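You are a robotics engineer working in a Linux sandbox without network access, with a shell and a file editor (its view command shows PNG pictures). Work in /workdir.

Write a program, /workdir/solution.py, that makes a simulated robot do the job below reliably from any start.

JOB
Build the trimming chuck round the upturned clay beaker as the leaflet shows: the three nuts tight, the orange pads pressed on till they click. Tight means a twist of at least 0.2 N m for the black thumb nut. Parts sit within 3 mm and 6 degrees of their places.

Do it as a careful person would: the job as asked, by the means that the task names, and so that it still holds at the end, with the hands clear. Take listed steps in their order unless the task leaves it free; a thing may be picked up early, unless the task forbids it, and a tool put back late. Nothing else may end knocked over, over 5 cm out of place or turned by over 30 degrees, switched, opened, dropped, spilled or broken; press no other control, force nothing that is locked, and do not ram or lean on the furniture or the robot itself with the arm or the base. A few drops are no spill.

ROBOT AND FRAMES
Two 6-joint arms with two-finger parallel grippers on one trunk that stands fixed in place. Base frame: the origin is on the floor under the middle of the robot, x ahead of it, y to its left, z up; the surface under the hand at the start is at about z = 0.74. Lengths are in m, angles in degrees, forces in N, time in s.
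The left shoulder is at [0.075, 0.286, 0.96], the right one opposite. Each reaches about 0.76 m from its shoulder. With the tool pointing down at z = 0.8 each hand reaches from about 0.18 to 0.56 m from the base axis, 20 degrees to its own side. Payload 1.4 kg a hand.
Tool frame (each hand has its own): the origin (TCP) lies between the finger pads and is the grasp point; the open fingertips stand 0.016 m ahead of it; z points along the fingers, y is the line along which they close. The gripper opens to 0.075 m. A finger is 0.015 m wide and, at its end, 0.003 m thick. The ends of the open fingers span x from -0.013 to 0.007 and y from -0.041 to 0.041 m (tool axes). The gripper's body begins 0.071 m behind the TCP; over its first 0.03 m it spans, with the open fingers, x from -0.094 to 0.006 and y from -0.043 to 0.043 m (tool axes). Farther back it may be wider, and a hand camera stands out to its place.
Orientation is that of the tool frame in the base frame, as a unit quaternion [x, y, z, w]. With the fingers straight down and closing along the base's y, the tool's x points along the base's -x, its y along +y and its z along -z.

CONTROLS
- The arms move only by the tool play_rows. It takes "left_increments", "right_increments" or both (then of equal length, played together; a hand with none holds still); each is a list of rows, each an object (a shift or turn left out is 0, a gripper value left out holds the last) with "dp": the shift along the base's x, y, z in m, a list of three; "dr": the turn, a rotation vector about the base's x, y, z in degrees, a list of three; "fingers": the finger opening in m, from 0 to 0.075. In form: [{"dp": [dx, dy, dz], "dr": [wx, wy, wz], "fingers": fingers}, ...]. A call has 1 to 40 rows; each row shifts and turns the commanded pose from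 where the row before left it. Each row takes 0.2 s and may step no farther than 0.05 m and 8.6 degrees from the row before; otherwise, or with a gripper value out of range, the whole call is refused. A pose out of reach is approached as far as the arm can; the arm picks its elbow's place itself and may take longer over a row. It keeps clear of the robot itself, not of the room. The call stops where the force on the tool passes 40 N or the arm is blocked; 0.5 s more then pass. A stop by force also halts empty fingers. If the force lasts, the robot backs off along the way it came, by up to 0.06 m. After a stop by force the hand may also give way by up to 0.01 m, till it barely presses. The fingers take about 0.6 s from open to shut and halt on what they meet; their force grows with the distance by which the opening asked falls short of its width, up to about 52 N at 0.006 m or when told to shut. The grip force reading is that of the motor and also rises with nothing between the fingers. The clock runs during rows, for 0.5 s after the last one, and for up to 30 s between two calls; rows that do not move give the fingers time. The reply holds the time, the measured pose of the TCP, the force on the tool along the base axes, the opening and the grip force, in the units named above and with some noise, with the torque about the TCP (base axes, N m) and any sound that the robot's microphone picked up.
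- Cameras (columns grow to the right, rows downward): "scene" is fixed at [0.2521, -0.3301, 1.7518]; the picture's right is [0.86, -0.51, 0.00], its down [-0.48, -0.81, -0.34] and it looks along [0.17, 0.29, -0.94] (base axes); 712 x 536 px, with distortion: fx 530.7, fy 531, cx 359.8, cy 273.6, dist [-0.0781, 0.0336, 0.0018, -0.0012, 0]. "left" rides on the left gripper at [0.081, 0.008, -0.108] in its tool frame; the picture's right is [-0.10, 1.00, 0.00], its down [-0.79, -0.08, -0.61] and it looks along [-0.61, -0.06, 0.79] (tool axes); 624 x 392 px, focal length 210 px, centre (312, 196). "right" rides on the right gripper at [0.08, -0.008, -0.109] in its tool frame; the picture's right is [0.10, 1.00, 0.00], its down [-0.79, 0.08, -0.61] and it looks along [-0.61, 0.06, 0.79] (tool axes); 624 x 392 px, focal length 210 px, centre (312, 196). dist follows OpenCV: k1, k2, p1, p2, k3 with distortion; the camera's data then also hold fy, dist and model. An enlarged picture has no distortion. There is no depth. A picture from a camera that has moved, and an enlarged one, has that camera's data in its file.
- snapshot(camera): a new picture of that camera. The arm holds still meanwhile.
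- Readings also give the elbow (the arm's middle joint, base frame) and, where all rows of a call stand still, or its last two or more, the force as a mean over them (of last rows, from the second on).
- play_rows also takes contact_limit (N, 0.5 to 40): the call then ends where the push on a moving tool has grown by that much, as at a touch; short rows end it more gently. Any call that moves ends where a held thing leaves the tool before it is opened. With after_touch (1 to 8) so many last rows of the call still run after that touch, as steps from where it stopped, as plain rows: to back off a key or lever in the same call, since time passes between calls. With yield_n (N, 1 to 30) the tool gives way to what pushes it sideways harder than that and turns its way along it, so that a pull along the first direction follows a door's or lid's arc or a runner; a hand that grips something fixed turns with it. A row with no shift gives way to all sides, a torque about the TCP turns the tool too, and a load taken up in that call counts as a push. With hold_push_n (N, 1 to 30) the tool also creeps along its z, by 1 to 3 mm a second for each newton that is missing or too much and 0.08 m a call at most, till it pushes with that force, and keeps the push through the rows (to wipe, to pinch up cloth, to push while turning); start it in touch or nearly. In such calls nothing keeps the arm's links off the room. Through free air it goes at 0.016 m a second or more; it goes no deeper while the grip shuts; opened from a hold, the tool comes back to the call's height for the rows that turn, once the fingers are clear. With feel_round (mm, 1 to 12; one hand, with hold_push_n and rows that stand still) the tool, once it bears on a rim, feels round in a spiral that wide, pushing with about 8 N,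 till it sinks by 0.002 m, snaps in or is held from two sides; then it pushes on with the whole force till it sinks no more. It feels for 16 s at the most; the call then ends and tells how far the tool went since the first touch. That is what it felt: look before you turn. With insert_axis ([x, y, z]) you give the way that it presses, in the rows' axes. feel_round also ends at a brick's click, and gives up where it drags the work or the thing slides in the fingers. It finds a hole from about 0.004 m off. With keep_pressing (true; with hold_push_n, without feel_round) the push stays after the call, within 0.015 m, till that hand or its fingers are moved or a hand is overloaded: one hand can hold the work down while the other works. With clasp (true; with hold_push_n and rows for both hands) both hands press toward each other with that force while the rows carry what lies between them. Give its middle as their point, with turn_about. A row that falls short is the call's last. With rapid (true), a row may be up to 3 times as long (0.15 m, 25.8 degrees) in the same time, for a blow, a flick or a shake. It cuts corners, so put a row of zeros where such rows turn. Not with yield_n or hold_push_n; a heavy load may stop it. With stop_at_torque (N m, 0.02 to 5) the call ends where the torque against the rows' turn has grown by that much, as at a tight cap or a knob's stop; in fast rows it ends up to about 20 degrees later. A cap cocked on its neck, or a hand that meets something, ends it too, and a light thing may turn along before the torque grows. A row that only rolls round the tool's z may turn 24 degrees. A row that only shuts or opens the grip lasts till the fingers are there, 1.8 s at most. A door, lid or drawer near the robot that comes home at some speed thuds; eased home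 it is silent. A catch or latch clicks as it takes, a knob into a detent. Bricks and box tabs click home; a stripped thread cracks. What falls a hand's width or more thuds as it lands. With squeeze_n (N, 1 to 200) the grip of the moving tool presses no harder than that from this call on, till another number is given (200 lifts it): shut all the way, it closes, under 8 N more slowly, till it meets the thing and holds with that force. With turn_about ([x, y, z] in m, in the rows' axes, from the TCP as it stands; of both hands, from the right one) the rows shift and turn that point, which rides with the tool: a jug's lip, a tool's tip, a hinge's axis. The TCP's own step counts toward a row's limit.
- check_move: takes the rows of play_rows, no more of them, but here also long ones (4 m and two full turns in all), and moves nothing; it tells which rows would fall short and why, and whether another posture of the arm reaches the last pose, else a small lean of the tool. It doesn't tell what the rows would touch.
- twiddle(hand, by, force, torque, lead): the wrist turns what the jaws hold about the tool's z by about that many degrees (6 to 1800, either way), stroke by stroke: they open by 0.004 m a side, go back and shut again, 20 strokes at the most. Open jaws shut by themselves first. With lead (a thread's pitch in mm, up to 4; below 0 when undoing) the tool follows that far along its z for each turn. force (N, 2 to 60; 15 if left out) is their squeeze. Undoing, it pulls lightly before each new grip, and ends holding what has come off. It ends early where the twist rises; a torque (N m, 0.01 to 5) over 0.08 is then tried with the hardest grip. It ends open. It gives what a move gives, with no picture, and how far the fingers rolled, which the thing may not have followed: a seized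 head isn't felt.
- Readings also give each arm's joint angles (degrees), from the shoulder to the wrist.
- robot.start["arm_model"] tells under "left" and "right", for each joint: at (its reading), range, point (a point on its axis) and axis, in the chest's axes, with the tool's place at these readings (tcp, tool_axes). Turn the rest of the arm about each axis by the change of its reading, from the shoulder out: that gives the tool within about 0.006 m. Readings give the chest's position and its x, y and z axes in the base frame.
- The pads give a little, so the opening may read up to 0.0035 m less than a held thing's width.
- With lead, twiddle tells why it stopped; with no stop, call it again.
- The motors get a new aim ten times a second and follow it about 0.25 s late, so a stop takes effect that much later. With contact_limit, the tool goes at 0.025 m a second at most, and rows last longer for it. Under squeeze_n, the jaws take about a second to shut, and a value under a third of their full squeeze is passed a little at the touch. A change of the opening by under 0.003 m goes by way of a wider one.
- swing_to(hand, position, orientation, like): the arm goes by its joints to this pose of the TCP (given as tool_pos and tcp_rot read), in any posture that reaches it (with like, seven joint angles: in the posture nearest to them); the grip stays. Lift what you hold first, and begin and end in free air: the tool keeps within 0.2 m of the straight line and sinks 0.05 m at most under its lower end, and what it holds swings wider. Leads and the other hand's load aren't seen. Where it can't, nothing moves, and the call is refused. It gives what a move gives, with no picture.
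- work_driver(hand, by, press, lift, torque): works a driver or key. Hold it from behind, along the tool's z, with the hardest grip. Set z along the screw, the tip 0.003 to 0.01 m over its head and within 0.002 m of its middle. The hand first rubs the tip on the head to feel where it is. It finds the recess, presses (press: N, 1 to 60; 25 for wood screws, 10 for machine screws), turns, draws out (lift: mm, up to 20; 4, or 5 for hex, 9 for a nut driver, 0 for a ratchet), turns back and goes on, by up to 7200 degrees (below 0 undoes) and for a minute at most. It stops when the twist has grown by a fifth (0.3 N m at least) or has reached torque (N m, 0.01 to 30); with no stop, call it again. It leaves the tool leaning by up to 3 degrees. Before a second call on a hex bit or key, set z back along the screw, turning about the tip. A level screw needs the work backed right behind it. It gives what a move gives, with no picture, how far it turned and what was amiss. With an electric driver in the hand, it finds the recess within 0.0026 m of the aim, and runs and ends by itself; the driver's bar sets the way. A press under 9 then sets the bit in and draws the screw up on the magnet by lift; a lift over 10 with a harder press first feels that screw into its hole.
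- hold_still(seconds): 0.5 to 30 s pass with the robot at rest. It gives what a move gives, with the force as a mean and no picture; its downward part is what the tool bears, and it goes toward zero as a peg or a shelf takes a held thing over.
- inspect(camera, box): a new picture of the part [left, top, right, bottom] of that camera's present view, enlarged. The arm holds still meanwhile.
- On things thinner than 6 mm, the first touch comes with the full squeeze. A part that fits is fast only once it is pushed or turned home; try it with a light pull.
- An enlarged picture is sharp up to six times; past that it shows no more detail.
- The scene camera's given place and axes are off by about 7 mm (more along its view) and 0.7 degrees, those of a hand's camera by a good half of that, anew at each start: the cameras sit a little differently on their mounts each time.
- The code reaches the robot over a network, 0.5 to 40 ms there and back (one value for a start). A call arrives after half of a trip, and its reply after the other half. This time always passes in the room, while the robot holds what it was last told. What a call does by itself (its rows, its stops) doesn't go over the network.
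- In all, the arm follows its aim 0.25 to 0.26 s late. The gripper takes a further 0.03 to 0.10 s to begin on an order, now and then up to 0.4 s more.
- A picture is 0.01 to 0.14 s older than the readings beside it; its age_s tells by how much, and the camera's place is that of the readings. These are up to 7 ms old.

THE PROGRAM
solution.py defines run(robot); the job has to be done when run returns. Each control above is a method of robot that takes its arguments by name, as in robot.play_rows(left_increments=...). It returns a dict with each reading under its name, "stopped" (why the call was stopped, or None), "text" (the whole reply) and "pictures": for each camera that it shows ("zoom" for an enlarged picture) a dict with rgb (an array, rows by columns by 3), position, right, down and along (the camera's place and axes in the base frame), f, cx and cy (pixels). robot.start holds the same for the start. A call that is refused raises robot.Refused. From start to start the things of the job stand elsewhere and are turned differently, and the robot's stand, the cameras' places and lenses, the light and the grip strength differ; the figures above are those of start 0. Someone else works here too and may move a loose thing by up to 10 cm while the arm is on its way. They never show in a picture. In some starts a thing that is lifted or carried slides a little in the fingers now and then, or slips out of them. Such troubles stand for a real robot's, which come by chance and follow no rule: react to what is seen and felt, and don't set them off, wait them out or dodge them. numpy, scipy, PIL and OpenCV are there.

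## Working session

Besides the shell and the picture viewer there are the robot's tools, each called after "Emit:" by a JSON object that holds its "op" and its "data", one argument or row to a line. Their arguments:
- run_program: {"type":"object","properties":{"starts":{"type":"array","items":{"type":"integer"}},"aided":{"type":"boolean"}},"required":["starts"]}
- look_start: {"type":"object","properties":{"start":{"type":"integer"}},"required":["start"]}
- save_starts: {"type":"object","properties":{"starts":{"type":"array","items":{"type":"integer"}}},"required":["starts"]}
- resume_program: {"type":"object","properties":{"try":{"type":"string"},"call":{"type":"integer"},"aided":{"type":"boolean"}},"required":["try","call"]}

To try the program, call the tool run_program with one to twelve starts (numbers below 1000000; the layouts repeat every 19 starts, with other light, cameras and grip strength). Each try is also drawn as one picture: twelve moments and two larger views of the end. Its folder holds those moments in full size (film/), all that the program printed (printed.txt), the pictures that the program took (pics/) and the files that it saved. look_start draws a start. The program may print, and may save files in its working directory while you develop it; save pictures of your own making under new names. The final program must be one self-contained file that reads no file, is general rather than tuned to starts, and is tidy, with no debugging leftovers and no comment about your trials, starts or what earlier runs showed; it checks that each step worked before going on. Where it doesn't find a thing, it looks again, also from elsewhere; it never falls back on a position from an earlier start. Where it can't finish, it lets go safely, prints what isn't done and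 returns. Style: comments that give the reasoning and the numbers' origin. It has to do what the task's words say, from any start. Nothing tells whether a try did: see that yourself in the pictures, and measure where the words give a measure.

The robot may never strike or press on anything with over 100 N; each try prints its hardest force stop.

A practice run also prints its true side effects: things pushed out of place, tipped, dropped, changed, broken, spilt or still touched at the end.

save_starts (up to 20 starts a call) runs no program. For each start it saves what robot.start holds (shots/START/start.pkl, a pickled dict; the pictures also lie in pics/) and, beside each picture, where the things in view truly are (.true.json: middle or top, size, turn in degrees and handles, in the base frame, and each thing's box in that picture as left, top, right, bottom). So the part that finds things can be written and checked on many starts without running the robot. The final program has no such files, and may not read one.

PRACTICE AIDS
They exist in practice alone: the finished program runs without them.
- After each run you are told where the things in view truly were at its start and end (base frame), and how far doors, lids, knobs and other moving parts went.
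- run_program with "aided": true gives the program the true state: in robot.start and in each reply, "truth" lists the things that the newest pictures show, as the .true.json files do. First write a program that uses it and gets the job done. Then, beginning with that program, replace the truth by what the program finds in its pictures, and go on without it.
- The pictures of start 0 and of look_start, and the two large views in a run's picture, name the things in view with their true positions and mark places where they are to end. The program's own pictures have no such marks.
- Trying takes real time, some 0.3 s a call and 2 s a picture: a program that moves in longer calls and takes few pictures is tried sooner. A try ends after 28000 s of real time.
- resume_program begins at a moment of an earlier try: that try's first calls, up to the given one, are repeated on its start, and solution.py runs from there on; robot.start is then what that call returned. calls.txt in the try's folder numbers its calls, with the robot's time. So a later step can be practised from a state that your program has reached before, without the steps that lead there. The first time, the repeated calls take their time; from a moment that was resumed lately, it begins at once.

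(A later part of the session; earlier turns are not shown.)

```bash
cd /workdir && cat src/40_arm.py src/50_room.py
```

```text
# ---------------------------------------------------------------- the arms

class Trouble(Exception):
    """A step did not work out; the text says how."""


class Linkage:
    """Closed-form kinematics of one arm, from the lengths in the robot's own arm model."""

    def __init__(self, model, chest):
        used = [0, 1, 3, 4, 5, 6]   # the model's third joint does not exist on this arm
        points = np.array(model["point"])[used] + chest
        axes = unit(np.array(model["axis"])[used])
        self.limits = np.array(model["range"])[used] * DEG
        self.base = points[0] * [1, 1, 0]
        out = unit((points[3] - self.base) * [1, 1, 0])
        tool = frame(np.array(model["tcp"]) + chest, np.array(model["tool_axes"]).T)
        wrist = points[4] + axes[4] * ((points[5] - points[4]) @ axes[4])
        self.wrist = carry(inverse(tool), wrist)
        self.shoulder = np.array([(points[1] - self.base) @ out, points[1][2]])
        self.links = norm(np.diff([*points[1:4], wrist], axis=0))
        # The readings of the model's own pose fix the zero and the sense of every joint.
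        across = np.cross(UP, out)
        self.sense = np.sign([axes[0] @ UP, *(axes[1:4] @ across), axes[4] @ out,
                              axes[5] @ tool[:3, 2]])
        self.zero = 0.0
        self.zero = np.array(model["at"])[used] * DEG - self.solve(tool)[0]

    def solve(self, poses):
        """Joint angles for tool poses, with the joints' points and axes and the spare reach."""
        z, y = poses[..., :3, 2], poses[..., :3, 1]
        wrist = poses[..., :3, :3] @ self.wrist + poses[..., :3, 3]
        out = unit((wrist - self.base) * [1, 1, 0])
        across = np.cross(UP, out)

        def dot(a, b):
            return (a * b).sum(-1)

        def in_plane(angle):
            return np.sin(angle)[..., None] * out + np.cos(angle)[..., None] * UP

        last = unit(z - dot(z, across)[..., None] * across)
        shoulder = self.base + self.shoulder[0] * out + self.shoulder[1] * UP
        fourth = wrist - self.links[2] * last
        line = fourth - shoulder
        upper, fore, span = self.links[0], self.links[1], norm(line)
        bend = np.arccos(np.clip((span ** 2 - upper ** 2 - fore ** 2) / (2 * upper * fore), -1, 1))
        lift = (np.arctan2(dot(line, out), line[..., 2])
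                - np.arctan2(fore * np.sin(bend), upper + fore * np.cos(bend)))
        dip = np.pi - np.arctan2(dot(last, out), -last[..., 2])
        swivel = np.cross(last, across)
        side = np.cross(swivel, z)
        angles = np.stack([np.arctan2(out[..., 1], out[..., 0]), lift, bend, dip - lift - bend,
                           np.arcsin(dot(z, across)),
                           np.arctan2(dot(np.cross(side, y), z), dot(side, y))], -1)
        points = [self.base + 0 * out, shoulder, shoulder + upper * in_plane(lift), fourth, wrist, wrist]
        axes = [UP + 0 * out, across, across, across, swivel, z]
        return (angles * self.sense + self.zero, np.stack(points, -2), np.stack(axes, -2),
                upper + fore - span)

    def room(self, poses):
        """How far inside the workspace poses lie (m); a degree of a joint counts as 2 mm."""
        angles, _, _, spare = self.solve(poses)
        inside = np.minimum(angles - self.limits[:, 0], self.limits[:, 1] - angles)
        inside[..., 2] = self.limits[2, 1] - angles[..., 2]    # a straight elbow is in spare
        return np.minimum(spare, inside.min(-1) / DEG * 2 * MM)


class Arm:
    """One arm: its commands, and a Kalman filter on where its tool truly is.

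    The tool's true pose differs from the reading by a shift and turn of the whole arm, an
    offset in each joint, sag in the three pitch joints, and a rest that changes with posture.
    """

    REST = doubt(1.2, 0.35)

    def __init__(self, robot, side):
        self.robot, self.side = robot, side
        start = robot.start
        self.linkage = Linkage(start["arm_model"][side], np.array(start["chest position"]))
        self.error = np.zeros(21)
        # Sized by the stated errors: a centimetre for the whole, degrees in the wrist.
        self.covariance = block_diag(
            doubt((12, 12, 4), (0.3, 0.3, 0.7)),
            np.diag((np.array([0.7, 0.7, 1, 2, 2, 2, 1.5, 2, 6]) * DEG) ** 2), self.REST)
        self.angles = None
        self.take(start)
        self.command, self.asked = self.reading, self.opening
        self.given_mount = inverse(self.reading) @ Picture(start["pictures"][side]).given
        self.mount = self.given_mount
        self.held = self.grip = self.grip_spread = None

    def take(self, reply):
        side = self.side
        self.opening = reply[side + "_gripper_width"]
        self.force = np.array(reply[side + "_ft_force"])
        self.torque = np.array(reply[side + "_ft_torque"])
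        self.note(frame(reply[side + "_tool_pos"],
                        Rotation.from_quat(reply[side + "_tcp_rot"]).as_matrix()))

    def note(self, reading):
        """Take in a new reading; the more the joints moved, the less the old rest says."""
        angles = self.linkage.solve(reading)[0]
        if self.angles is not None:
            kept = np.r_[np.ones(15), np.full(6, np.exp(-norm(angles - self.angles) / (25 * DEG)))]
            self.error *= kept
            self.covariance *= np.outer(kept, kept)
            self.covariance[15:, 15:] += self.REST * (1 - kept[-1] ** 2)
        self.reading, self.angles = reading, angles

    def effect(self, reading):
        """How each entry of the error nudges the tool at that reading (or those readings)."""
        angles, points, axes, _ = self.linkage.solve(reading)
        tip = reading[..., None, :3, 3]
        joints = np.concatenate([np.cross(axes, tip - points), axes], -1)
        whole = np.eye(6) + np.zeros_like(joints)
        whole[..., 3:, :3] = np.cross(np.eye(3), tip - points[..., 1:2, :])
        weight = (points[..., 4:5, :] + tip) / 2
        levers = (np.cross(UP, weight - points[..., 1:4, :]) * axes[..., 1:2, :]).sum(-1)
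        kept = np.exp(-norm(angles - self.angles) / (25 * DEG))[..., None, None]
        rows = [whole, joints, joints[..., 1:4, :] * levers[..., None], kept * np.eye(6)]
        return np.concatenate(rows, -2).swapaxes(-1, -2)

    @property
    def pose(self):
        return nudged(self.reading, self.effect(self.reading) @ self.error)

    @property
    def spread(self):
        effect = self.effect(self.reading)
        return effect @ self.covariance @ effect.T

    def learn(self, tool):
        """Fold a fit of the tool's pose, begun from pose and spread, into the filter."""
        gain = self.covariance @ self.effect(self.reading).T @ np.linalg.inv(tool.doubt)
        self.error += gain @ gap(tool.local, tool.guess)
        self.covariance -= gain @ (tool.doubt - tool.spread) @ gain.T
        self.covariance[15:, 15:] += doubt(0.1, 0.03)   # readings are steady to 0.1 mm

    def as_read(self, pose):
        """The reading at which the tool will truly be at that pose."""
        reading = pose
        for _ in range(2):
            reading = nudged(pose, -self.effect(reading) @ self.error)
        return reading

    def roughly_as_read(self, poses):
        """The same for many poses at once, good enough to judge their reach."""
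        poses = np.array(poses)
        step = self.effect(poses) @ self.error
        turn = Rotation.from_rotvec(-step[..., 3:].reshape(-1, 3)).as_matrix()
        poses[..., :3, 3] -= step[..., :3]
        poses[..., :3, :3] = turn.reshape(*poses.shape[:-2], 3, 3) @ poses[..., :3, :3]
        return poses

    def room(self, poses):
        return self.linkage.room(self.roughly_as_read(poses))

    def solids(self, opening=None):
        return hand_solids(round((self.opening if opening is None else opening) / MM), self.side)

    def skin(self, opening=None):
        opening = self.opening if opening is None else opening
        return hand_skin(2 * round(opening / MM / 2), self.side)

    def bearing(self, place):
        """Direction and distance of a place from the arm's base."""
        way = np.asarray(place)[..., :2] - self.linkage.base[:2]
        return np.arctan2(way[..., 1], way[..., 0]), norm(way)

    def play(self, commands, fingers=None, **options):
        """Send command poses (as read), one a row; fingers is one opening or one for each row."""
        rows, last, text = [], self.command, ""
        for command, opening in zip(commands, np.broadcast_to(fingers, len(commands))):
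            step = gap(command, last)
            parts = int(max(norm(step[:3]) / 0.049, norm(step[3:]) / (8.5 * DEG))) + 1
            row = {"dp": (step[:3] / parts).tolist(), "dr": (step[3:] / DEG / parts).tolist()}
            if opening is not None:
                row["fingers"] = self.asked = float(np.clip(opening, 0, WIDE_OPEN))
            rows += [row] * parts
            last = command
        for first in range(0, len(rows), 40):
            reply = self.robot.play_rows(**{self.side + "_increments": rows[first:first + 40]},
                                         **options)
            self.take(reply)
            text += reply["text"]
            if reply["stopped"] or "out of reach" in reply["text"]:
                # The controller has dropped the rest and goes on from where the tool got to.
                self.command = self.reading
                return False, text
        self.command = last
        return True, text

    def follow(self, poses, fingers=None, **options):
        """Go through true poses; a last row of rest lets the arm catch up."""
        commands = [self.as_read(pose) for pose in poses]
        if not self.play(commands + commands[-1:], fingers, **options)[0]:
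            raise Trouble(f"the {self.side} arm was stopped on its way")

    def glide(self, pose, step=6 * MM, fingers=None):
        """A short straight move."""
        self.follow(between(self.pose, pose, step), fingers)

    def settle(self, pose, within=0.3 * MM, tries=4):
        """Go to a true pose near by, making up for what friction keeps the arm short of it."""
        wanted = self.as_read(pose)
        for _ in range(tries):
            miss = gap(wanted, self.reading)
            if norm(miss[:3]) < within and norm(miss[3:]) * 0.05 < within:
                break
            self.play([nudged(self.command, miss)] * 2)

    def set_fingers(self, opening, **options):
        return self.play([self.command] * 2, opening, **options)[1]


def between(start, end, step, turn=6 * DEG):
    """Poses along the straight way, the end included."""
    way = gap(end, start)
    count = int(max(norm(way[:3]) / step, norm(way[3:]) / turn)) + 1
    return [nudged(start, way * (i + 1) / count) for i in range(count)]


# ---------------------------------------------------------------- keeping clear of things

class Relief:
    """Heights of all that stands on the table, swollen sideways by a series of margins."""

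    CELL = 2 * MM
    CORNER = np.array([-0.3, -0.9])     # the map covers what the two arms can reach
    CELLS = (650, 950)
    LAYERS = 14

    def __init__(self, ground, things):
        height = ground.copy()
        for thing in things:
            points = carry(thing.pose, part_skin(thing.kind, 1.5 * MM))
            np.maximum.at(height.ravel(), self.cells(points), points[:, 2])
        layers = [height]
        for i in range(1, self.LAYERS):     # crosses and squares in turn add up to an octagon
            shape = cv2.MORPH_CROSS if i % 2 else cv2.MORPH_RECT
            layers.append(cv2.dilate(layers[-1], cv2.getStructuringElement(shape, (3, 3))))
        self.layers = np.stack(layers).reshape(self.LAYERS, -1)

    @classmethod
    def cells(cls, points):
        index = ((points[..., :2] - cls.CORNER) / cls.CELL + 0.5).astype(int)
        return np.ravel_multi_index(np.moveaxis(index, -1, 0), cls.CELLS, mode="clip")

    @classmethod
    def places(cls):
        return np.moveaxis(np.indices(cls.CELLS), 0, -1) * cls.CELL + cls.CORNER

    @classmethod
    def bare(cls):
        """The table, and the beam that carries the arms with the berth the controller gives it."""
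        x, y = np.moveaxis(cls.places(), -1, 0)
        return np.where((x < 0.16) & (np.abs(y) < 0.455), 0.915, TABLE).astype(np.float32)

    def clearance(self, points):
        """Sideways room (m) of each set of points; below zero where they touch something."""
        cells, heights = self.cells(points), points[..., 2]
        sets, close = np.nonzero(self.layers[-1, cells] > heights)
        free = (self.layers[:, cells[sets, close]] <= heights[sets, close]).sum(0)
        layers = np.full(len(points), self.LAYERS)
        np.minimum.at(layers, sets, free)
        return (layers - 1) * self.CELL


def outline(arm, poses, opening=None, load=None):
    """Points on the hand, wrist, forearm and a held load, for each tool pose.

    They are lowered by what a tilt of two degrees can do, so that the margin under the
    gripper's body is wider than that under the fingertips.
    """
    poses = np.asarray(poses)
    local = arm.skin(opening)
    if load is not None:
        local = np.r_[local, load]
    points = local @ poses[:, :3, :3].transpose(0, 2, 1) + poses[:, None, :3, 3]
    points[..., 2] -= 0.5 * MM + 0.035 * norm(local)
    _, joints, axes, _ = arm.linkage.solve(poses)
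    across = axes[:, 1, None] * 0.04    # half the width of the links
    spine = spread_along(joints[:, 2:5], 9) - 0.05 * UP
    return np.concatenate([points, spine, spine + across, spine - across], 1)


def spread_along(corners, count):
    """Points along each line that joins the corners, count to a piece."""
    shares = np.linspace(0, 1, count)[:, None]
    points = corners[:, :-1, None] * (1 - shares) + corners[:, 1:, None] * shares
    return points.reshape(len(corners), -1, 3)


def beads(arm, poses):
    """Centres of balls, some 5 cm in radius, that together hold the arm at each pose."""
    poses = np.asarray(poses)
    hand = np.array([(-10, 0, -15), (-50, 0, -70), (0, 0, -70), (-44, 0, -120), (70, 0, -120)]) * MM
    return np.concatenate([spread_along(arm.linkage.solve(poses)[1][:, 1:5], 6),
                           hand @ poses[:, :3, :3].transpose(0, 2, 1) + poses[:, None, :3, 3]], 1)


def berth(arm, poses, other):
    """Room (m) between the arm at each pose and the other arm where it stands."""
    between_them = beads(arm, poses)[:, :, None] - beads(other, [other.pose])[0]
    return norm(between_them).min((1, 2)) - 0.10


def pulled_in(arm, poses, spare=8 * MM):
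    """The poses drawn toward the arm's base as far as needed to leave it some spare reach."""
    poses = np.array(poses)
    for _ in range(4):
        short = np.maximum(spare - arm.linkage.solve(arm.roughly_as_read(poses))[3], 0)
        poses[:, :2, 3] -= unit(poses[:, :2, 3] - arm.linkage.base[:2]) * short[:, None]
    return poses


def sweep(arm, start, end, step):
    """Poses from start to end, swinging round the arm's base as the joints would."""
    def polar(pose):
        bearing, radius = arm.bearing(pose[:3, 3])
        azimuth = azimuth_of(pose)
        lean = rot(-UP * azimuth) @ pose[:3, :3]
        return np.array([bearing, radius, pose[2, 3], bearing + wrap(azimuth - bearing)]), lean

    (first, lean), (last, final_lean) = polar(start), polar(end)
    change, turn = last - first, rotvec(final_lean @ lean.T)
    length = norm(change[:3] * [max(first[1], last[1]), 1, 1])
    count = int(max(length / step, np.hypot(change[3], norm(turn)) / (7.5 * DEG))) + 1
    poses = []
    for share in np.arange(1, count + 1) / count:
        bearing, radius, height, azimuth = first + share * change
        position = arm.linkage.base + [radius * np.cos(bearing), radius * np.sin(bearing), height]
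        poses.append(frame(position, rot(UP * azimuth) @ rot(turn * share) @ lean))
    return poses


def route(arm, start, goal, relief, opening=None):
    """The lowest way up, across and down that keeps well clear of things, or None."""
    load = None if arm.held is None else carry(arm.grip, part_skin(arm.held.kind, 5 * MM))
    pace = 0.04 if load is None else 0.03
    ends = relief.clearance(outline(arm, [start, goal], opening, load))
    for height in np.arange(min(start[2, 3], goal[2, 3]), 1.1, 15 * MM):
        tops = pulled_in(arm, [raised(end, max(height - end[2, 3], 0)) for end in (start, goal)])
        across = pulled_in(arm, sweep(arm, *tops, pace / 3))
        # The arm trails its command and cuts corners, hence 15 mm under it and beside it.
        points = outline(arm, [tops[0], *across], opening, load) - 15 * MM * UP
        if relief.clearance(points).min() < 15 * MM or arm.room(across).min() < 2 * MM:
            continue
        up, down = between(start, tops[0], 15 * MM), between(tops[1], goal, 15 * MM)
        if all(relief.clearance(outline(arm, leg, opening, load)).min() >= min(end, 6 * MM)
               for leg, end in zip((up, down), ends)):
            return [*up, *pulled_in(arm, sweep(arm, *tops, pace)), *down]
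    return None


PITCHES = np.arange(-30, 67, 3) * DEG
TURN_STEP = 5 * DEG
AZIMUTHS = np.arange(72) * TURN_STEP


@functools.lru_cache(None)
def grip_table(kind):
    """Tool poses on a part at the origin, for each pitch and azimuth."""
    return np.array([[grip_pose(kind, np.eye(4), azimuth, pitch) for azimuth in AZIMUTHS]
                     for pitch in PITCHES])


def awkwardness(arm, poses, relief, opening, rise=25 * MM, slack=0.0):
    """How awkward each tool pose is, to be reached from that far above (inf: impossible).

    A lean, a turned wrist, a stretched arm and a narrow gap each cost precision.
    """
    turn = wrap(azimuth_of(poses) - arm.bearing(poses[..., :3, 3])[0])
    pitch = np.arctan2(-poses[..., 2, 0], -poses[..., 2, 2])
    costs = np.abs(pitch - 12 * DEG) / (30 * DEG) + (turn / (70 * DEG)) ** 2
    possible = arm.linkage.room(poses) > -25 * MM
    near = poses[possible]
    if len(near):
        above = near.copy()
        above[:, 2, 3] += rise
        room = np.minimum(arm.room(near), arm.room(above))
        extra = np.where(room < 2 * MM + slack, np.inf, 3 * np.exp(-np.abs(room) / (10 * MM)))
        reached = np.isfinite(extra)
        if reached.any():
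            clear = relief.clearance(outline(arm, near[reached], opening))
            extra[reached] += np.where(clear < 3 * MM + slack, np.inf, 5 * np.exp(-clear / (5 * MM)))
        costs[possible] += extra
    costs[~possible] = np.inf
    return costs


def grip_costs(arm, kind, place, relief, spare=7 * MM, slack=0.0):
    """The awkwardness of holding a part that stands at place, for each pitch and azimuth."""
    return awkwardness(arm, frame(place) @ grip_table(kind), relief, open_for(kind, spare), slack=slack)


class Carry:
    """The best way to take a part from one place to another, for each turn it may be given.

    The pitch must be the same at both ends for the part to stay upright. Costs are
    tables by arm, pitch and azimuth; a round part may be turned by any amount.
    """

    def __init__(self, kind, here, there):
        turns = np.arange(len(AZIMUTHS))
        self.total = np.stack([here + np.roll(there, -turn, -1) for turn in turns])
        costs = self.total.min((1, 2, 3))
        self.turns = turns if kind == "slider" else np.full_like(turns, costs.argmin())
        self.costs = costs[self.turns]

    def choice(self, turn):
        """The arm's index, the pitch, and the azimuths at the two ends."""
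        turn = self.turns[turn]
        arm, pitch, azimuth = np.unravel_index(self.total[turn].argmin(), self.total.shape[1:])
        return arm, PITCHES[pitch], AZIMUTHS[azimuth], AZIMUTHS[azimuth] + AZIMUTHS[turn]


def chained(first, second):
    """Costs of two carries in a row by total turn, and the first one's share of that turn."""
    table = np.stack([cost + np.roll(second, turn) for turn, cost in enumerate(first)])
    return table.min(0), table.argmin(0)
```

```bash
cd /workdir && cat src/60_eyes.py src/70_moves.py; cat dev/h.py dev/lib.py dev/sv.py
```

```text
# ---------------------------------------------------------------- looking

STANDING = doubt((4, 4, 0.2), (0.1, 0.1, 4))        # a loose part as the scene camera places it
FRESH_GRIP = doubt(2, 3)
RESTLESS = doubt(0.2, 0.3)      # what a held part may do between two looks


class Eyes:
    """The three cameras, and joint fits of the hands and the parts to their pictures."""

    def __init__(self, robot, arms, things):
        self.robot, self.arms, self.things = robot, arms, things
        self.lenses = {name: robot.start["pictures"][name] for name in ("scene", "left", "right")}
        # The stated error of the scene camera, which is larger along its view.
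        self.scene = Picture(self.lenses["scene"]).given
        self.scene_spread = doubt((8, 8, 14), 0.8)

    def camera(self, arm):
        return self.scene if arm is None else arm.pose @ arm.mount

    def enlarge(self, name, box):
        data = self.robot.inspect(camera=name, box=[int(round(v)) for v in box])["pictures"]["zoom"]
        return Picture(data)

    def shoot(self, arm, centre, radius):
        """A picture, by a hand's camera or else the scene's, of a ball that big round centre."""
        name = arm.side if arm else "scene"
        lens = self.lenses[name]
        size = np.array(lens["rgb"].shape[1::-1])
        local = carry(inverse(self.camera(arm)), centre)
        local[2] = max(local[2], 0.02)
        flat = local[:2] / local[2]
        k1, k2 = lens.get("dist", (0, 0))[:2]
        middle = flat * (1 + k1 * (flat @ flat) + k2 * (flat @ flat) ** 2) * lens["f"]
        # Enlarging past six times shows no more.
        half = size / 2 * np.clip(2 * radius / local[2] * lens["f"] / size[1], 1 / 6, 1)
        middle = np.clip(middle + [lens["cx"], lens["cy"]], half, size - half)
        picture = self.enlarge(name, [*(middle - half), *(middle + half)])
        picture.arm = arm
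        if arm:
            arm.note(picture.given @ inverse(arm.given_mount))
        return picture

    def calibrate(self, arm):
        """Find where the camera truly sits on its hand, from the outline of the open fingers."""
        arm.set_fingers(WIDE_OPEN)
        picture = self.enlarge(arm.side, [225, 140, 399, 250])
        arm.mount = arm.given_mount = inverse(arm.reading) @ picture.given
        fits = []
        for depth in np.arange(-9, 10, 3) * MM:     # a wrong scale would match one finger only
            camera = Unknown(arm.given_mount, doubt(4, 0.2))
            camera.local = shifted(camera.guess, camera.guess[:3, 2] * depth)
            fits.append(Sighting(picture, camera, finger_outline(), Unknown(np.eye(4))))
            align(fits[-1:])
            adjust(fits[-1:], (8, 5, 3, 1.5, 1))
        best = max(fits, key=lambda fit: fit.share)
        arm.mount = best.camera.local
        return best.share > 0.8

    def blockers(self, picture, camera, poses, tools):
        """What may hide things in a picture, each as (owner, solids, pose, margin)."""
        found = [(thing, thing.shape.solids, unknown, 0.3 * MM) for thing, unknown in poses.items()]
        for arm in self.arms:
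            if arm is picture.arm:
                found.append((arm, arm.solids()[:9], tools[arm], 1 * MM))
            else:
                found.append((arm, arm.solids(), tools[arm], 2.5 * MM))
                joints = arm.linkage.solve(arm.pose)[1]
                links = [Convex(np.concatenate([corners(*[(-0.045, 0.045)] * 3) + end for end in ends]))
                         for ends in zip(joints[1:4], joints[2:5])]
                found.append((arm, links, Unknown(np.eye(4)), 0.0))
        return found

    def sightings(self, picture, camera, poses, tools, shown):
        """A sighting of each of the shown things that lies within the picture."""
        eye = camera.pose[:3, 3]

        def cone(solids, unknown):
            points = carry(unknown.pose, [solid.middle for solid in solids])
            middle = points.mean(0)
            reach = (norm(points - middle) + [solid.reach for solid in solids]).max() + 0.02
            return unit(middle - eye), np.arcsin(min(reach / norm(middle - eye), 1))

        def overlap(a, b):
            return np.arccos(np.clip(a[0] @ b[0], -1, 1)) < a[1] + b[1]

        middle, corner = unit(picture.rays(camera.pose, [picture.size / 2, (0, 0)]))
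        view = middle, 1.3 * np.arccos(middle @ corner)
        blockers = [(b, cone(b[1], b[2])) for b in self.blockers(picture, camera, poses, tools)]
        found = {}
        for thing in shown:
            own = cone(thing.shape.solids, poses[thing])
            if overlap(own, view):
                near = [b for b, other in blockers
                        if b[0] is not thing and (b[0] in self.arms or overlap(own, other))]
                found[thing] = Sighting(picture, camera, thing.shape, poses[thing],
                                        lambda near=near: [(s, u.pose, g) for _, s, u, g in near])
        return found

    def study(self, pictures, wanted, also=()):
        """Fit the hands and the things to pictures just taken.

        Returns the share of each wanted thing's visible edges that was found (None if too
        few are visible). Only what was found is learnt from.
        """
        tools = {arm: Unknown(arm.pose, arm.spread) for arm in self.arms}
        scene = Unknown(self.scene, self.scene_spread)
        poses = {thing: Unknown(thing.pose, thing.spread) for thing in self.things}
        for arm in self.arms:
            if arm.held:
                poses[arm.held] = Unknown(arm.grip, arm.grip_spread + RESTLESS, tools[arm])
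        shown = [*wanted, *(t for t in self.things if t not in wanted and (t.fitted or t in also))]
        cameras = {arm: Unknown(arm.mount, None, tools[arm]) for arm in self.arms} | {None: scene}
        seen = [self.sightings(p, cameras[p.arm], poses, tools, shown) for p in pictures]
        every = [sighting for group in seen for sighting in group.values()]
        if not every:
            return dict.fromkeys(wanted)
        align([s for group in seen for thing, s in group.items() if thing in wanted] or every)
        adjust(every)
        shares = {}
        for thing in shown:
            own = [group[thing] for group in seen if thing in group]
            count = sum(s.count for s in own)
            shares[thing] = sum(s.matched for s in own) / count if count >= 12 else None
        self.last = seen, shares
        if any(shares[thing] is not None and shares[thing] < FOUND for thing in wanted):
            return {thing: shares[thing] for thing in wanted}
        for arm in self.arms:
            if tools[arm].spread is not tools[arm].doubt:
                arm.learn(tools[arm])
        self.scene, self.scene_spread = scene.local, scene.spread + doubt(0.1, 0.01)
        for thing in shown:
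            unknown = poses[thing]
            if unknown.doubt is not None and (shares[thing] or 0) >= FOUND:
                thing.pose = unknown.pose
                holder = next((arm for arm in self.arms if arm.held is thing), None)
                if holder:
                    holder.grip, holder.grip_spread = unknown.local, unknown.spread
                else:
                    # Half of the old doubt is kept, as one look shares its errors with the next.
                    thing.spread = (unknown.spread + thing.spread) / 2
        return {thing: shares[thing] for thing in wanted}


FOUND = 0.4


# ---------------------------------------------------------------- handling

class Hands:
    """Both arms and the cameras at work on the things of one table."""

    def __init__(self, robot):
        self.robot = robot
        self.arms = [Arm(robot, "left"), Arm(robot, "right")]
        self.things = []
        self.eyes = Eyes(robot, self.arms, self.things)
        self.ground = Relief.bare()

    def other(self, arm):
        return self.arms[1 - self.arms.index(arm)]

    def relief(self, *without):
        held = [arm.held for arm in self.arms]
        return Relief(self.ground, [t for t in self.things if t not in held and t not in without])

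    def look(self, wanted, *views, also=()):
        """Take the views, each (arm or None, centre, radius); whether all wanted were found."""
        self.shares = self.eyes.study([self.eyes.shoot(*view) for view in views], wanted, also)
        return all(share is not None and share >= FOUND for share in self.shares.values())

    # ------------------------------------------------------------ getting about

    def resting(self, arm, swing=45 * DEG, radius=0.3):
        """A pose high on the arm's own side."""
        bearing = swing if arm.side == "left" else -swing
        place = arm.linkage.base + [radius * np.cos(bearing), radius * np.sin(bearing), 1.0]
        return frame(place, tool_axes(bearing, 10 * DEG))

    def travel(self, arm, goal, opening=None, without=()):
        """Go to a pose by a clear way, sending the other arm aside if it stands in it."""
        relief = self.relief(*without)
        width = arm.opening if opening is None else max(opening, arm.opening)
        way = route(arm, arm.pose, goal, relief, width)
        if way is None:
            middle = self.resting(arm, 0.0)
            legs = [route(arm, *ends, relief, width) for ends in ((arm.pose, middle), (middle, goal))]
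            if None in legs:
                raise Trouble(f"the {arm.side} arm finds no clear way")
            way = legs[0] + legs[1]
        other = self.other(arm)
        if berth(arm, way, other).min() < min(0.03, berth(arm, [arm.pose], other)[0] - MM):
            self.travel(other, self.resting(other))
        arm.follow(way, opening)

    def take_post(self, worker, centre):
        """Bring the idle hand's camera to where it sees the work across the worker's own view.

        Returns the idle arm, or None if it has no such place.
        """
        arm = self.other(worker)
        own_view = unit((centre - self.eyes.camera(worker)[:3, 3]) * [1, 1, 0])
        poses = [arm.pose]
        for way, rise, distance, aside in itertools.product(
                np.arange(0, 360, 12) * DEG, np.array([22, 35, 50]) * DEG, (0.23, 0.3, 0.4),
                np.array([-30, 0, 30]) * DEG):
            eye = centre + distance * rot(UP * way) @ [-np.cos(rise), 0, np.sin(rise)]
            # 22 degrees off the tool's axis the view passes well beyond the fingertips.
            axes = tool_axes(way + aside, 68 * DEG - rise)
            poses.append(frame(eye - axes @ arm.mount[:3, 3], axes))
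        poses = np.array(poses)
        poses = poses[arm.linkage.room(poses) > 20 * MM]
        poses = poses[berth(arm, poses, worker) > 0.05] if len(poses) else poses
        if not len(poses):
            return None
        poses = poses[self.relief().clearance(outline(arm, poses, WIDE_OPEN) - 0.02 * UP) > 0.02]
        cameras = poses @ arm.mount
        sight = centre - cameras[:, :3, 3]
        costs = (1.5 * (unit(sight * [1, 1, 0]) @ own_view) ** 2 + norm(sight) / 0.3
                 + 0.4 * (norm(poses[:, :3, 3] - arm.pose[:3, 3]) > MM)
                 + 0.3 * norm(poses[:, :3, 3] - arm.pose[:3, 3])
                 + 2 * (1 - (unit(sight) * cameras[:, :3, 2]).sum(1)))
        blockers = [(worker.solids(), worker.pose, 3 * MM)]
        blockers += [(t.shape.solids, t.pose, -0.3 * MM) for t in self.things
                     if t is not worker.held and norm(t.place - centre) < 0.25]
        points = centre + corners((-0.012, 0, 0.012), (-0.012, 0, 0.012), (0, 0.006))
        for i in np.argsort(costs)[:60]:
            own = [(arm.solids(WIDE_OPEN)[:9], poses[i], 3 * MM)]
            costs[i] += 4 * hidden(points, cameras[i, :3, 3], blockers + own).mean() - 100
        if not len(costs):
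            return None
        best = poses[costs.argmin()]
        if norm(gap(best, arm.pose)) > MM:
            self.travel(arm, best, WIDE_OPEN)
        return arm

    # ------------------------------------------------------------ picking up and setting down

    def spare_spots(self, thing, relief, count=8):
        """Empty places on the table, the handiest for the two arms first."""
        height = relief.layers[0].reshape(relief.CELLS)
        room = ndimage.distance_transform_edt(height < TABLE + MM)[::5, ::5] * relief.CELL
        places = relief.places()[::5, ::5]
        radius = np.abs(np.array(thing.shape.bounds)[:, :2]).max()
        distances = np.array([arm.bearing(places)[1] for arm in self.arms])
        costs = (np.abs(distances - 0.38).max(0) + 0.3 * norm(places - self.plate.place[:2])
                 - np.minimum(room, radius + 0.05))
        costs[(room < radius + 0.022) | (distances.min(0) > 0.55)] = np.inf
        spots = []
        while len(spots) < count and np.isfinite(costs.min()):
            spots.append(np.r_[places.reshape(-1, 2)[costs.argmin()], TABLE])
            costs[norm(places - spots[-1][:2]) < 0.05] = np.inf
        return spots

    def plan(self, thing, goal):
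        """The next carry toward a goal, as (cost, arm, pitch, azimuths, pose to go to).

        Where no one grip suits both ends, the part goes by way of a spare spot, where
        it can change hands and pitch and be turned.
        """
        kind, relief = thing.kind, self.relief(thing)

        def costs(place, **options):
            return np.array([grip_costs(arm, kind, place, relief, **options) for arm in self.arms])

        here, there = costs(thing.place), costs(goal[:3, 3], spare=RELEASE, slack=2 * MM)
        turn = round(wrap(heading(goal) - heading(thing.pose)) / TURN_STEP) % len(AZIMUTHS)
        direct = Carry(kind, here, there)
        best = direct.costs[turn], direct.choice(turn), goal
        if best[0] > here.min() + there.min() + REGRIP:
            for place in self.spare_spots(thing, relief):
                spot = costs(place, slack=3 * MM)
                first, onward = Carry(kind, here, spot), Carry(kind, spot, there).costs
                onward = np.minimum(onward, chained(Carry(kind, spot, spot).costs, onward)[0] + REGRIP)
                total, share = chained(first.costs, onward)
                if total[turn] + REGRIP < best[0]:
                    best = (total[turn] + REGRIP, first.choice(share[turn]),
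                            upright(*place, heading(thing.pose) + AZIMUTHS[share[turn]]))
        cost, (arm, pitch, *azimuths), pose = best
        return cost, self.arms[arm], pitch, azimuths, pose

    def pick(self, arm, thing, azimuth, pitch):
        kind = thing.kind
        width, tips, squeeze = GRIPS[kind]
        clear = thing.shape.height - tips * MM

        def grip(height=0.0):
            return raised(grip_pose(kind, thing.pose, azimuth, pitch), height)

        self.travel(arm, pulled_in(arm, [grip(clear + 22 * MM)])[0], open_for(kind))
        if not self.look([thing], (arm, thing.middle, thing.shape.reach + 25 * MM)):
            raise Trouble(f"the {kind} is not where it was seen")
        arm.glide(grip(clear + 4 * MM))
        if not self.look([thing], (arm, thing.middle, thing.shape.reach + 5 * MM)):
            raise Trouble(f"the {kind} is not where it was seen")
        arm.glide(grip())
        self.look([thing], (arm, thing.middle, thing.shape.reach + 5 * MM))
        if norm(gap(grip(), arm.pose)[:3]) > 1.2 * MM:
            arm.glide(grip())
        arm.set_fingers(0.0, squeeze_n=squeeze)
        if abs(arm.opening - width * MM) > 4.5 * MM:
            raise Trouble(f"the fingers missed the {kind}")
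        arm.held, arm.grip, arm.grip_spread = thing, inverse(arm.pose) @ thing.pose, FRESH_GRIP
        arm.grip[1, 3] -= carry(arm.grip, [0, 0, (tips + 4) * MM])[1]     # the jaws centre it
        arm.glide(raised(arm.pose, 25 * MM))
        self.check_hold(arm)

    def check_hold(self, arm):
        thing = arm.held
        self.look([thing], (arm, carry(arm.pose @ arm.grip, thing.shape.middle), thing.shape.reach + 8 * MM))

    def holding(self, arm, pose, azimuth, height=0.0):
        """The tool pose that puts the held part over pose; a round one may face any way."""
        if arm.held.kind != "slider":
            pose = pose @ upright(0, 0, 0, azimuth - azimuth_of(pose @ inverse(arm.grip)))
        return raised(pose @ inverse(arm.grip), height)

    def lower(self, arm, pose, azimuth, start, end, leg=6 * MM, give=2.5 * MM):
        """Bring the held part down from one height over pose to another, or until it bears.

        The arm is a spring of some 2 N/mm, so how far it stays behind its command tells the
        push better than the force reading does. Returns the height that the part got to.
        """
        height = start
        while height > end + 1e-6:
            heights = np.linspace(height, max(height - leg, end), 4)[1:]
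            height = heights[-1]
            arm.play([arm.as_read(self.holding(arm, pose, azimuth, h)) for h in [*heights, height]])
            if arm.reading[2, 3] - arm.command[2, 3] > give:
                break
        return (arm.pose @ arm.grip)[2, 3] - pose[2, 3]

    def let_go(self, arm, spread):
        """Open the fingers a little and draw them up clear of the part."""
        thing = arm.held
        arm.play([raised(arm.command, max(arm.reading[2, 3] - arm.command[2, 3] - MM, 0))])
        thing.pose, thing.spread = arm.pose @ arm.grip, spread
        arm.held = None
        arm.set_fingers(open_for(thing.kind, RELEASE), squeeze_n=200)
        clear = thing.shape.height - GRIPS[thing.kind][1] * MM + 12 * MM
        arm.glide(pulled_in(arm, [raised(arm.pose, clear)], 3 * MM)[0])

    def set_down(self, arm, pose, azimuth):
        """Stand the held part on the table."""
        thing = arm.held
        self.travel(arm, self.holding(arm, pose, azimuth, 25 * MM))
        self.check_hold(arm)
        arm.glide(self.holding(arm, pose, azimuth, 8 * MM))
        self.lower(arm, pose, azimuth, 8 * MM, -10 * MM, leg=3 * MM, give=2 * MM)
        self.let_go(arm, STANDING)
        thing.pose = upright(*thing.place[:2], TABLE, heading(thing.pose))
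        self.look([thing], (arm, thing.middle, thing.shape.reach + 10 * MM))


REGRIP = 1.5    # what setting a part down on the way counts as, against awkwardness
"""dev harness: builds state from truth, logs overlays"""
import sys,os,time; sys.path.insert(0,'/workdir/dev')
from lib import *
KIND={'chuck plate':'plate','centre pin':'pin','centring cone':'cone','leather-hard beaker':'beaker','trimming spinner':'spinner','chuck slider':'slider','chuck rod':'rod','black thumb nut':'nut','chuck pad':'pad'}
def from_truth(t):
    k=KIND[t['name']]; x,y,_=t['centre']; yaw=t['yaw']*DEG
    if k=='plate':
        th=Thing(k,upright(x,y,PLATE_FACE,yaw+90*DEG)); th.fitted=True; return th
    p=upright(x,y,t['foot_top_z'][0],yaw)
    if k=='slider': p=p@frame((-0.0228,0,0))
    return Thing(k,p,STANDING)
class Count:
    def __init__(s,r,n=0): s._r=r; s.n=n; s.start=r.start; s.Refused=r.Refused; s.last=None; s.truth=None
    def __getattr__(s,k):
        f=getattr(s._r,k)
        def g(**a):
            s.n+=1; r=f(**a); s.last=r
            if 'truth' in r: s.truth=r['truth']
            return r
        return g
def overlay(eyes,name):
    ims=[draw(list(g.values())) for g in eyes.last[0] if g]
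    if ims: tile(ims,2,name+'.jpg')
def extra(text): return [l for l in text.split('\n') if l and not l.startswith(('left_','right_','chest','time_s','truth')) and 'joints allow' not in l]
KEEP=True
def devhands(robot,start,cls=None):
    robot=Count(robot); H=(cls or Hands)(robot)
    H.things+=[from_truth(t) for t in json.load(open(f'/workdir/shots/{start}/pics/000_scene.true.json'))['things'] if t['name'] in KIND]
    instrument(H); return H
def instrument(H):
    robot=H.robot
    study=H.eyes.study
    def st(P,wanted,*a,**k):
        old=[a_.pose for a_ in H.arms]; ot=[t.pose for t in wanted]; sh=study(P,wanted,*a,**k)
        print(f'[{robot.n}] look',{k.kind:v and round(v,2) for k,v in sh.items()},*[f'{a_.side[0]}d{show6(gap(a_.pose,o))}' for a_,o in zip(H.arms,old) if any(p.arm is a_ for p in P)],*[f'{t.kind}d{show6(gap(t.pose,o))}' for t,o in zip(wanted,ot) if t.kind!='plate'])
        overlay(H.eyes,'L%04d'%robot.n)
        if KEEP: pickle.dump([[(s.picture.rgb,s.picture.f,s.picture.centre,s.camera.pose,t.kind,id(t),s.thing.pose,[([c.points for c in b[0]],b[1],b[2]) for b in s.blockers()]) for t,s in g.items()] for g in H.eyes.last[0]],open('K%04d.pkl'%robot.n,'wb'))
        return sh
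    H.eyes.study=st
def save(H,name):
    r=H.robot; st=H.eyes.__dict__.pop('study',None); last=H.eyes.__dict__.pop('last',None)
    class P(pickle.Pickler):
        def persistent_id(s,o): return 'robot' if o is r else None
    P(open(f'/workdir/tmp/{name}.pkl','wb')).dump((H,r.n)); H.eyes.study=st; H.eyes.last=last; print('SAVED',name,'at call',r.n)
def load(robot,name):
    robot=Count(robot)
    class U(pickle.Unpickler):
        def persistent_load(s,i): return robot
    H,robot.n=U(open(f'/workdir/tmp/{name}.pkl','rb')).load(); instrument(H)
    for t in H.things: t.shape=SHAPES[t.kind]
    return H
def rep(arm,tag,text=''):
    print(f'[{arm.robot.n}]',tag,'lag',show6(gap(arm.reading,arm.command)),'F',arm.force,'T',arm.torque,'w',arm.opening,extra(text))
import glob,pickle,json,sys
for _f in sorted(glob.glob('/workdir/src/*.py')): exec(compile(open(_f).read(),_f,'exec'))
np.set_printoptions(precision=2,suppress=True,linewidth=170)
def loadpic(path):
    d=json.load(open(path.replace('.png','.json'))); d['rgb']=cv2.imread(path)[...,::-1]; return Picture(d)
def draw(sightings,scale=1,img=None):
    p=sightings[0].picture
    im=cv2.resize(p.rgb[...,::-1],None,fx=scale,fy=scale,interpolation=cv2.INTER_CUBIC) if img is None else img
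    for s in sightings:
        s.search(4)
        if not s.count: continue
        miss,tr=s.misses(1.0)
        for q,m,t in zip(s.pixels,miss,tr):
            c=(0,255,0) if abs(m)<1.5 and t>0.02 else (255,0,255)
            x,y=((q+0.5)*scale-0.5).round().astype(int)
            im[y:y+1+(scale>1),x:x+1+(scale>1)]=c
    return im
def tile(ims,cols,path):
    h=max(i.shape[0] for i in ims); w=max(i.shape[1] for i in ims)
    T=[np.pad(i,((0,h-i.shape[0]),(0,w-i.shape[1]),(0,0))) for i in ims]
    while len(T)%cols: T.append(np.zeros((h,w,3),np.uint8))
    cv2.imwrite(path,np.vstack([np.hstack(T[i:i+cols]) for i in range(0,len(T),cols)]))
def show6(v): return np.r_[v[:3]*1000,v[3:]/DEG].round(2)
from h import *
def survey_data(i):
    f=sorted(glob.glob(f'/workdir/runs/*_start{i}/survey.pkl'))[-1]
    return pickle.load(open(f,'rb'))
```

```bash
cd /workdir && cat runs/013_start0/solution.py; cat solution.py; ls runs/014_start0 runs/014_start0/pics | head -60; ls shots; cat shots/0/pics/000_scene.true.json | head -c 3000
```

```text
import sys; sys.path.insert(0,'/workdir/dev')
from h import *
def run(robot):
    H=devhands(robot,0); L,R=H.arms; plate=H.plate=H.things[0]
    H.things.append(Thing('pad',upright(0.486,0.274,TABLE),STANDING))
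    H.travel(L,frame((0.35,0.2,0.97),tool_axes(-55*DEG,25*DEG))); print(H.eyes.calibrate(L),show6(gap(L.mount,L.given_mount)))
    H.travel(R,frame((0.36,-0.25,0.97),tool_axes(40*DEG,15*DEG))); print(H.eyes.calibrate(R),show6(gap(R.mount,R.given_mount)))
    H.look([plate],(L,plate.place,0.13),(R,plate.place,0.13),(None,plate.place,0.13))
    def bring(kind,goal,mouth,end,give=3*MM,feature=(0,0,0),on=()):
        print('=====',kind)
        thing=min((t for t in H.things if t.kind==kind and not t.fitted),key=lambda t:H.plan(t,goal)[0])
        while 1:
            cost,arm,pitch,(az,az2),pose=H.plan(thing,goal); print('plan',round(cost,2),arm.side,pitch/DEG,az/DEG,az2/DEG,pose[:3,3])
            H.pick(arm,thing,az,pitch); rep(arm,'picked')
            if pose is goal: break
            H.set_down(arm,pose,az2)
        H.travel(arm,H.holding(arm,goal,az2,mouth+0.015)); key=carry(goal,feature)+mouth*UP
        obs=H.take_post(arm,key); r=max(thing.shape.reach,0.025)
        H.look([thing,plate],(arm,key,0.08),(obs,key,0.08))
        arm.glide(H.holding(arm,goal,az2,mouth+0.003))
        H.look([thing,*on],(arm,key,r),(obs,key,r)); print('err',show6(gap(thing.pose,goal)))
        save(H,'e_'+kind)
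        h=mouth+0.003
        while h>end:
            h-=2*MM if h<0.012 else 4*MM
            ok,t=arm.play([arm.as_read(H.holding(arm,goal,az2,h))]*2); rep(arm,round(h*1000),t)
            if arm.reading[2,3]-arm.command[2,3]>give: break
        H.look([thing,*on],(arm,key,r),(obs,key,r)); print('err',show6(gap(thing.pose,goal)))
        H.let_go(arm,doubt(2,2))
        H.look([thing,*on],(arm,thing.middle,r+0.01),(obs,thing.middle,r+0.01)); print('final',show6(gap(thing.pose,goal)))
        thing.fitted=True; return thing
    sl=[bring('slider',plate.pose@s@frame((STUD_CIRCLE-SLIDER_SPAN,0,0)),0.024,-0.006,feature=(SLIDER_SPAN,0,0),on=[plate]) for s in SLOTS[:2]]
    pin=bring('pin',raised(plate.pose,-0.014),0.014,-0.02,on=[plate])
    cone=bring('cone',upright(*pin.place[:2],PLATE_FACE),pin.place[2]+0.046-PLATE_FACE,-0.006,on=[pin])
    beaker=bring('beaker',plate.pose,0.034,-0.006,on=[cone])
    rods=[bring('rod',upright(*s.place[:2],PLATE_FACE+0.008),0.014,-0.015,on=[s]) for s in sl]
    for rod in rods: bring('pad',upright(*carry(rod.pose,[0,0,ROD_COLLAR])),0.013,-0.022,give=0.016,on=[rod])
    bring('spinner',raised(beaker.pose,0.105),0,-0.012,on=[beaker])
import sys; sys.path.insert(0,'/workdir/dev')
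from h import *
def run(robot):
    robot=Count(robot); H=Hands(robot); out=[]
    for swing in (85*DEG,20*DEG):
        for a in H.arms: H.travel(a,H.resting(a,swing,0.24))
        size=np.array(robot.start['pictures']['scene']['rgb'].shape[1::-1]); P=[]
        boxes=[[0,0,*size]]+([[*(size*[i,j]*0.3),*(size*[i,j]*0.3+size*0.4)] for i in range(3) for j in range(3)] if swing>1 else [])
        for b in boxes:
            r=robot.inspect(camera='scene',box=[int(round(v)) for v in b]); P.append(r['pictures']['zoom'])
            if b is boxes[0]: truth=r['truth']
        out.append((P,[a.reading for a in H.arms],truth))
    pickle.dump((robot.start,out),open('survey.pkl','wb'))
runs/014_start0:
calls.txt
film
film.png
pics
printed.txt
solution.py
survey.pkl

runs/014_start0/pics:
000_left.json
000_left.png
000_right.json
000_right.png
000_scene.json
000_scene.png
004_zoom.json
004_zoom.png
005_zoom.json
005_zoom.png
006_zoom.json
006_zoom.png
007_zoom.json
007_zoom.png
008_zoom.json
008_zoom.png
009_zoom.json
009_zoom.png
010_zoom.json
010_zoom.png
011_zoom.json
011_zoom.png
012_zoom.json
012_zoom.png
013_zoom.json
013_zoom.png
017_zoom.json
017_zoom.png
0
1
10
11
12
13
14
15
16
17
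18
2
3
4
5
6
7
8
9
{"time_s": 0.0, "things": [{"name": "chuck plate", "centre": [0.513, -0.115, 0.77], "size": [0.224, 0.224, 0.06], "yaw": -90.0, "tilt": 0, "foot_top_z": [0.74, 0.8], "box": [358, 237, 472, 343]}, {"name": "centre pin", "centre": [0.598, -0.263, 0.763], "size": [0.012, 0.012, 0.046], "yaw": 0.0, "tilt": 0, "foot_top_z": [0.74, 0.786], "box": [487, 328, 498, 339]}, {"name": "centring cone", "centre": [0.519, -0.387, 0.752], "size": [0.059, 0.059, 0.024], "yaw": 78.0, "tilt": 0, "foot_top_z": [0.74, 0.764], "box": [478, 395, 511, 428]}, {"name": "leather-hard beaker", "centre": [0.29, -0.29, 0.792], "size": [0.071, 0.071, 0.105], "yaw": 79.0, "tilt": 0, "foot_top_z": [0.74, 0.845], "box": [343, 411, 382, 451]}, {"name": "trimming spinner", "centre": [0.656, -0.302, 0.749], "size": [0.042, 0.042, 0.019], "yaw": 128.0, "tilt": 0, "foot_top_z": [0.74, 0.759], "box": [514, 327, 536, 348]}, {"name": "chuck slider", "centre": [0.682, -0.15, 0.751], "size": [0.066, 0.024, 0.022], "yaw": -37.0, "tilt": 0, "foot_top_z": [0.74, 0.762], "box": [475, 260, 509, 276]}, {"name": "chuck rod", "centre": [0.421, -0.349, 0.781], "size": [0.015, 0.015, 0.072], "yaw": -86.0, "tilt": 0, "foot_top_z": [0.745, 0.817], "box": [438, 415, 450, 423]}, {"name": "chuck slider", "centre": [0.544, 0.112, 0.751], "size": [0.066, 0.024, 0.022], "yaw": -133.0, "tilt": 0, "foot_top_z": [0.74, 0.762], "box": [360, 183, 376, 215]}, {"name": "chuck rod", "centre": [0.424, -0.393, 0.781], "size": [0.015, 0.015, 0.072], "yaw": -86.0, "tilt": 0, "foot_top_z": [0.745, 0.817], "box": [454, 436, 465, 445]}, {"name": "chuck slider", "centre": [0.379, 0.211, 0.751], "size": [0.066, 0.024, 0.022], "yaw": 5.0, "tilt": 0, "foot_top_z": [0.74, 0.762]}, {"name": "chuck rod", "centre": [0.427, -0.437, 0.781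], "size": [0.015, 0.015, 0.072], "yaw": -86.0, "tilt": 0, "foot_top_z": [0.745, 0.817], "box": [469, 458, 480, 467]}, {"name": "black thumb nut", "centre": [0.467, 0.051, 0.747], "size": [0.027, 0.027, 0.014], "yaw": 68.0, "tilt": 0, "foot_top_z": [0.74, 0.754], "box": [345, 231, 359, 245]}, {"name": "chuck pad", "centre": [0.562, 0.186, 0.749], "size": [0.038, 0.038, 0.018], "yaw": -111.0, "tilt": 0, "foot_top_z": [0.74, 0.758], "box": [349, 160, 367, 178]}, {"name": "black thumb nut", "centre": [0.645, 0.127, 0.747], "size": [0.027, 0.027, 0.014], "yaw": -64.0, "tilt": 0, "foot_top_z": [0.74, 0.754], "box": [398, 166, 411, 179]}, {"name": "chuck pad", "centre": [0.276, -0.056, 0.749], "size": [0.038, 0.038, 0.018], "yaw": -100.0, "tilt": 0, "foot_top_z": [0.74, 0.758], "box": [285, 317, 306, 338]}, {"name": "black thumb nut", "centre": [0.367, -0.05, 0.747], "size": [0.027, 0.027, 0.014], "yaw": 24.0, "tilt": 0, "foot_top_z": [0.74, 0.754], "box": [327, 295, 341, 310]}]}
```

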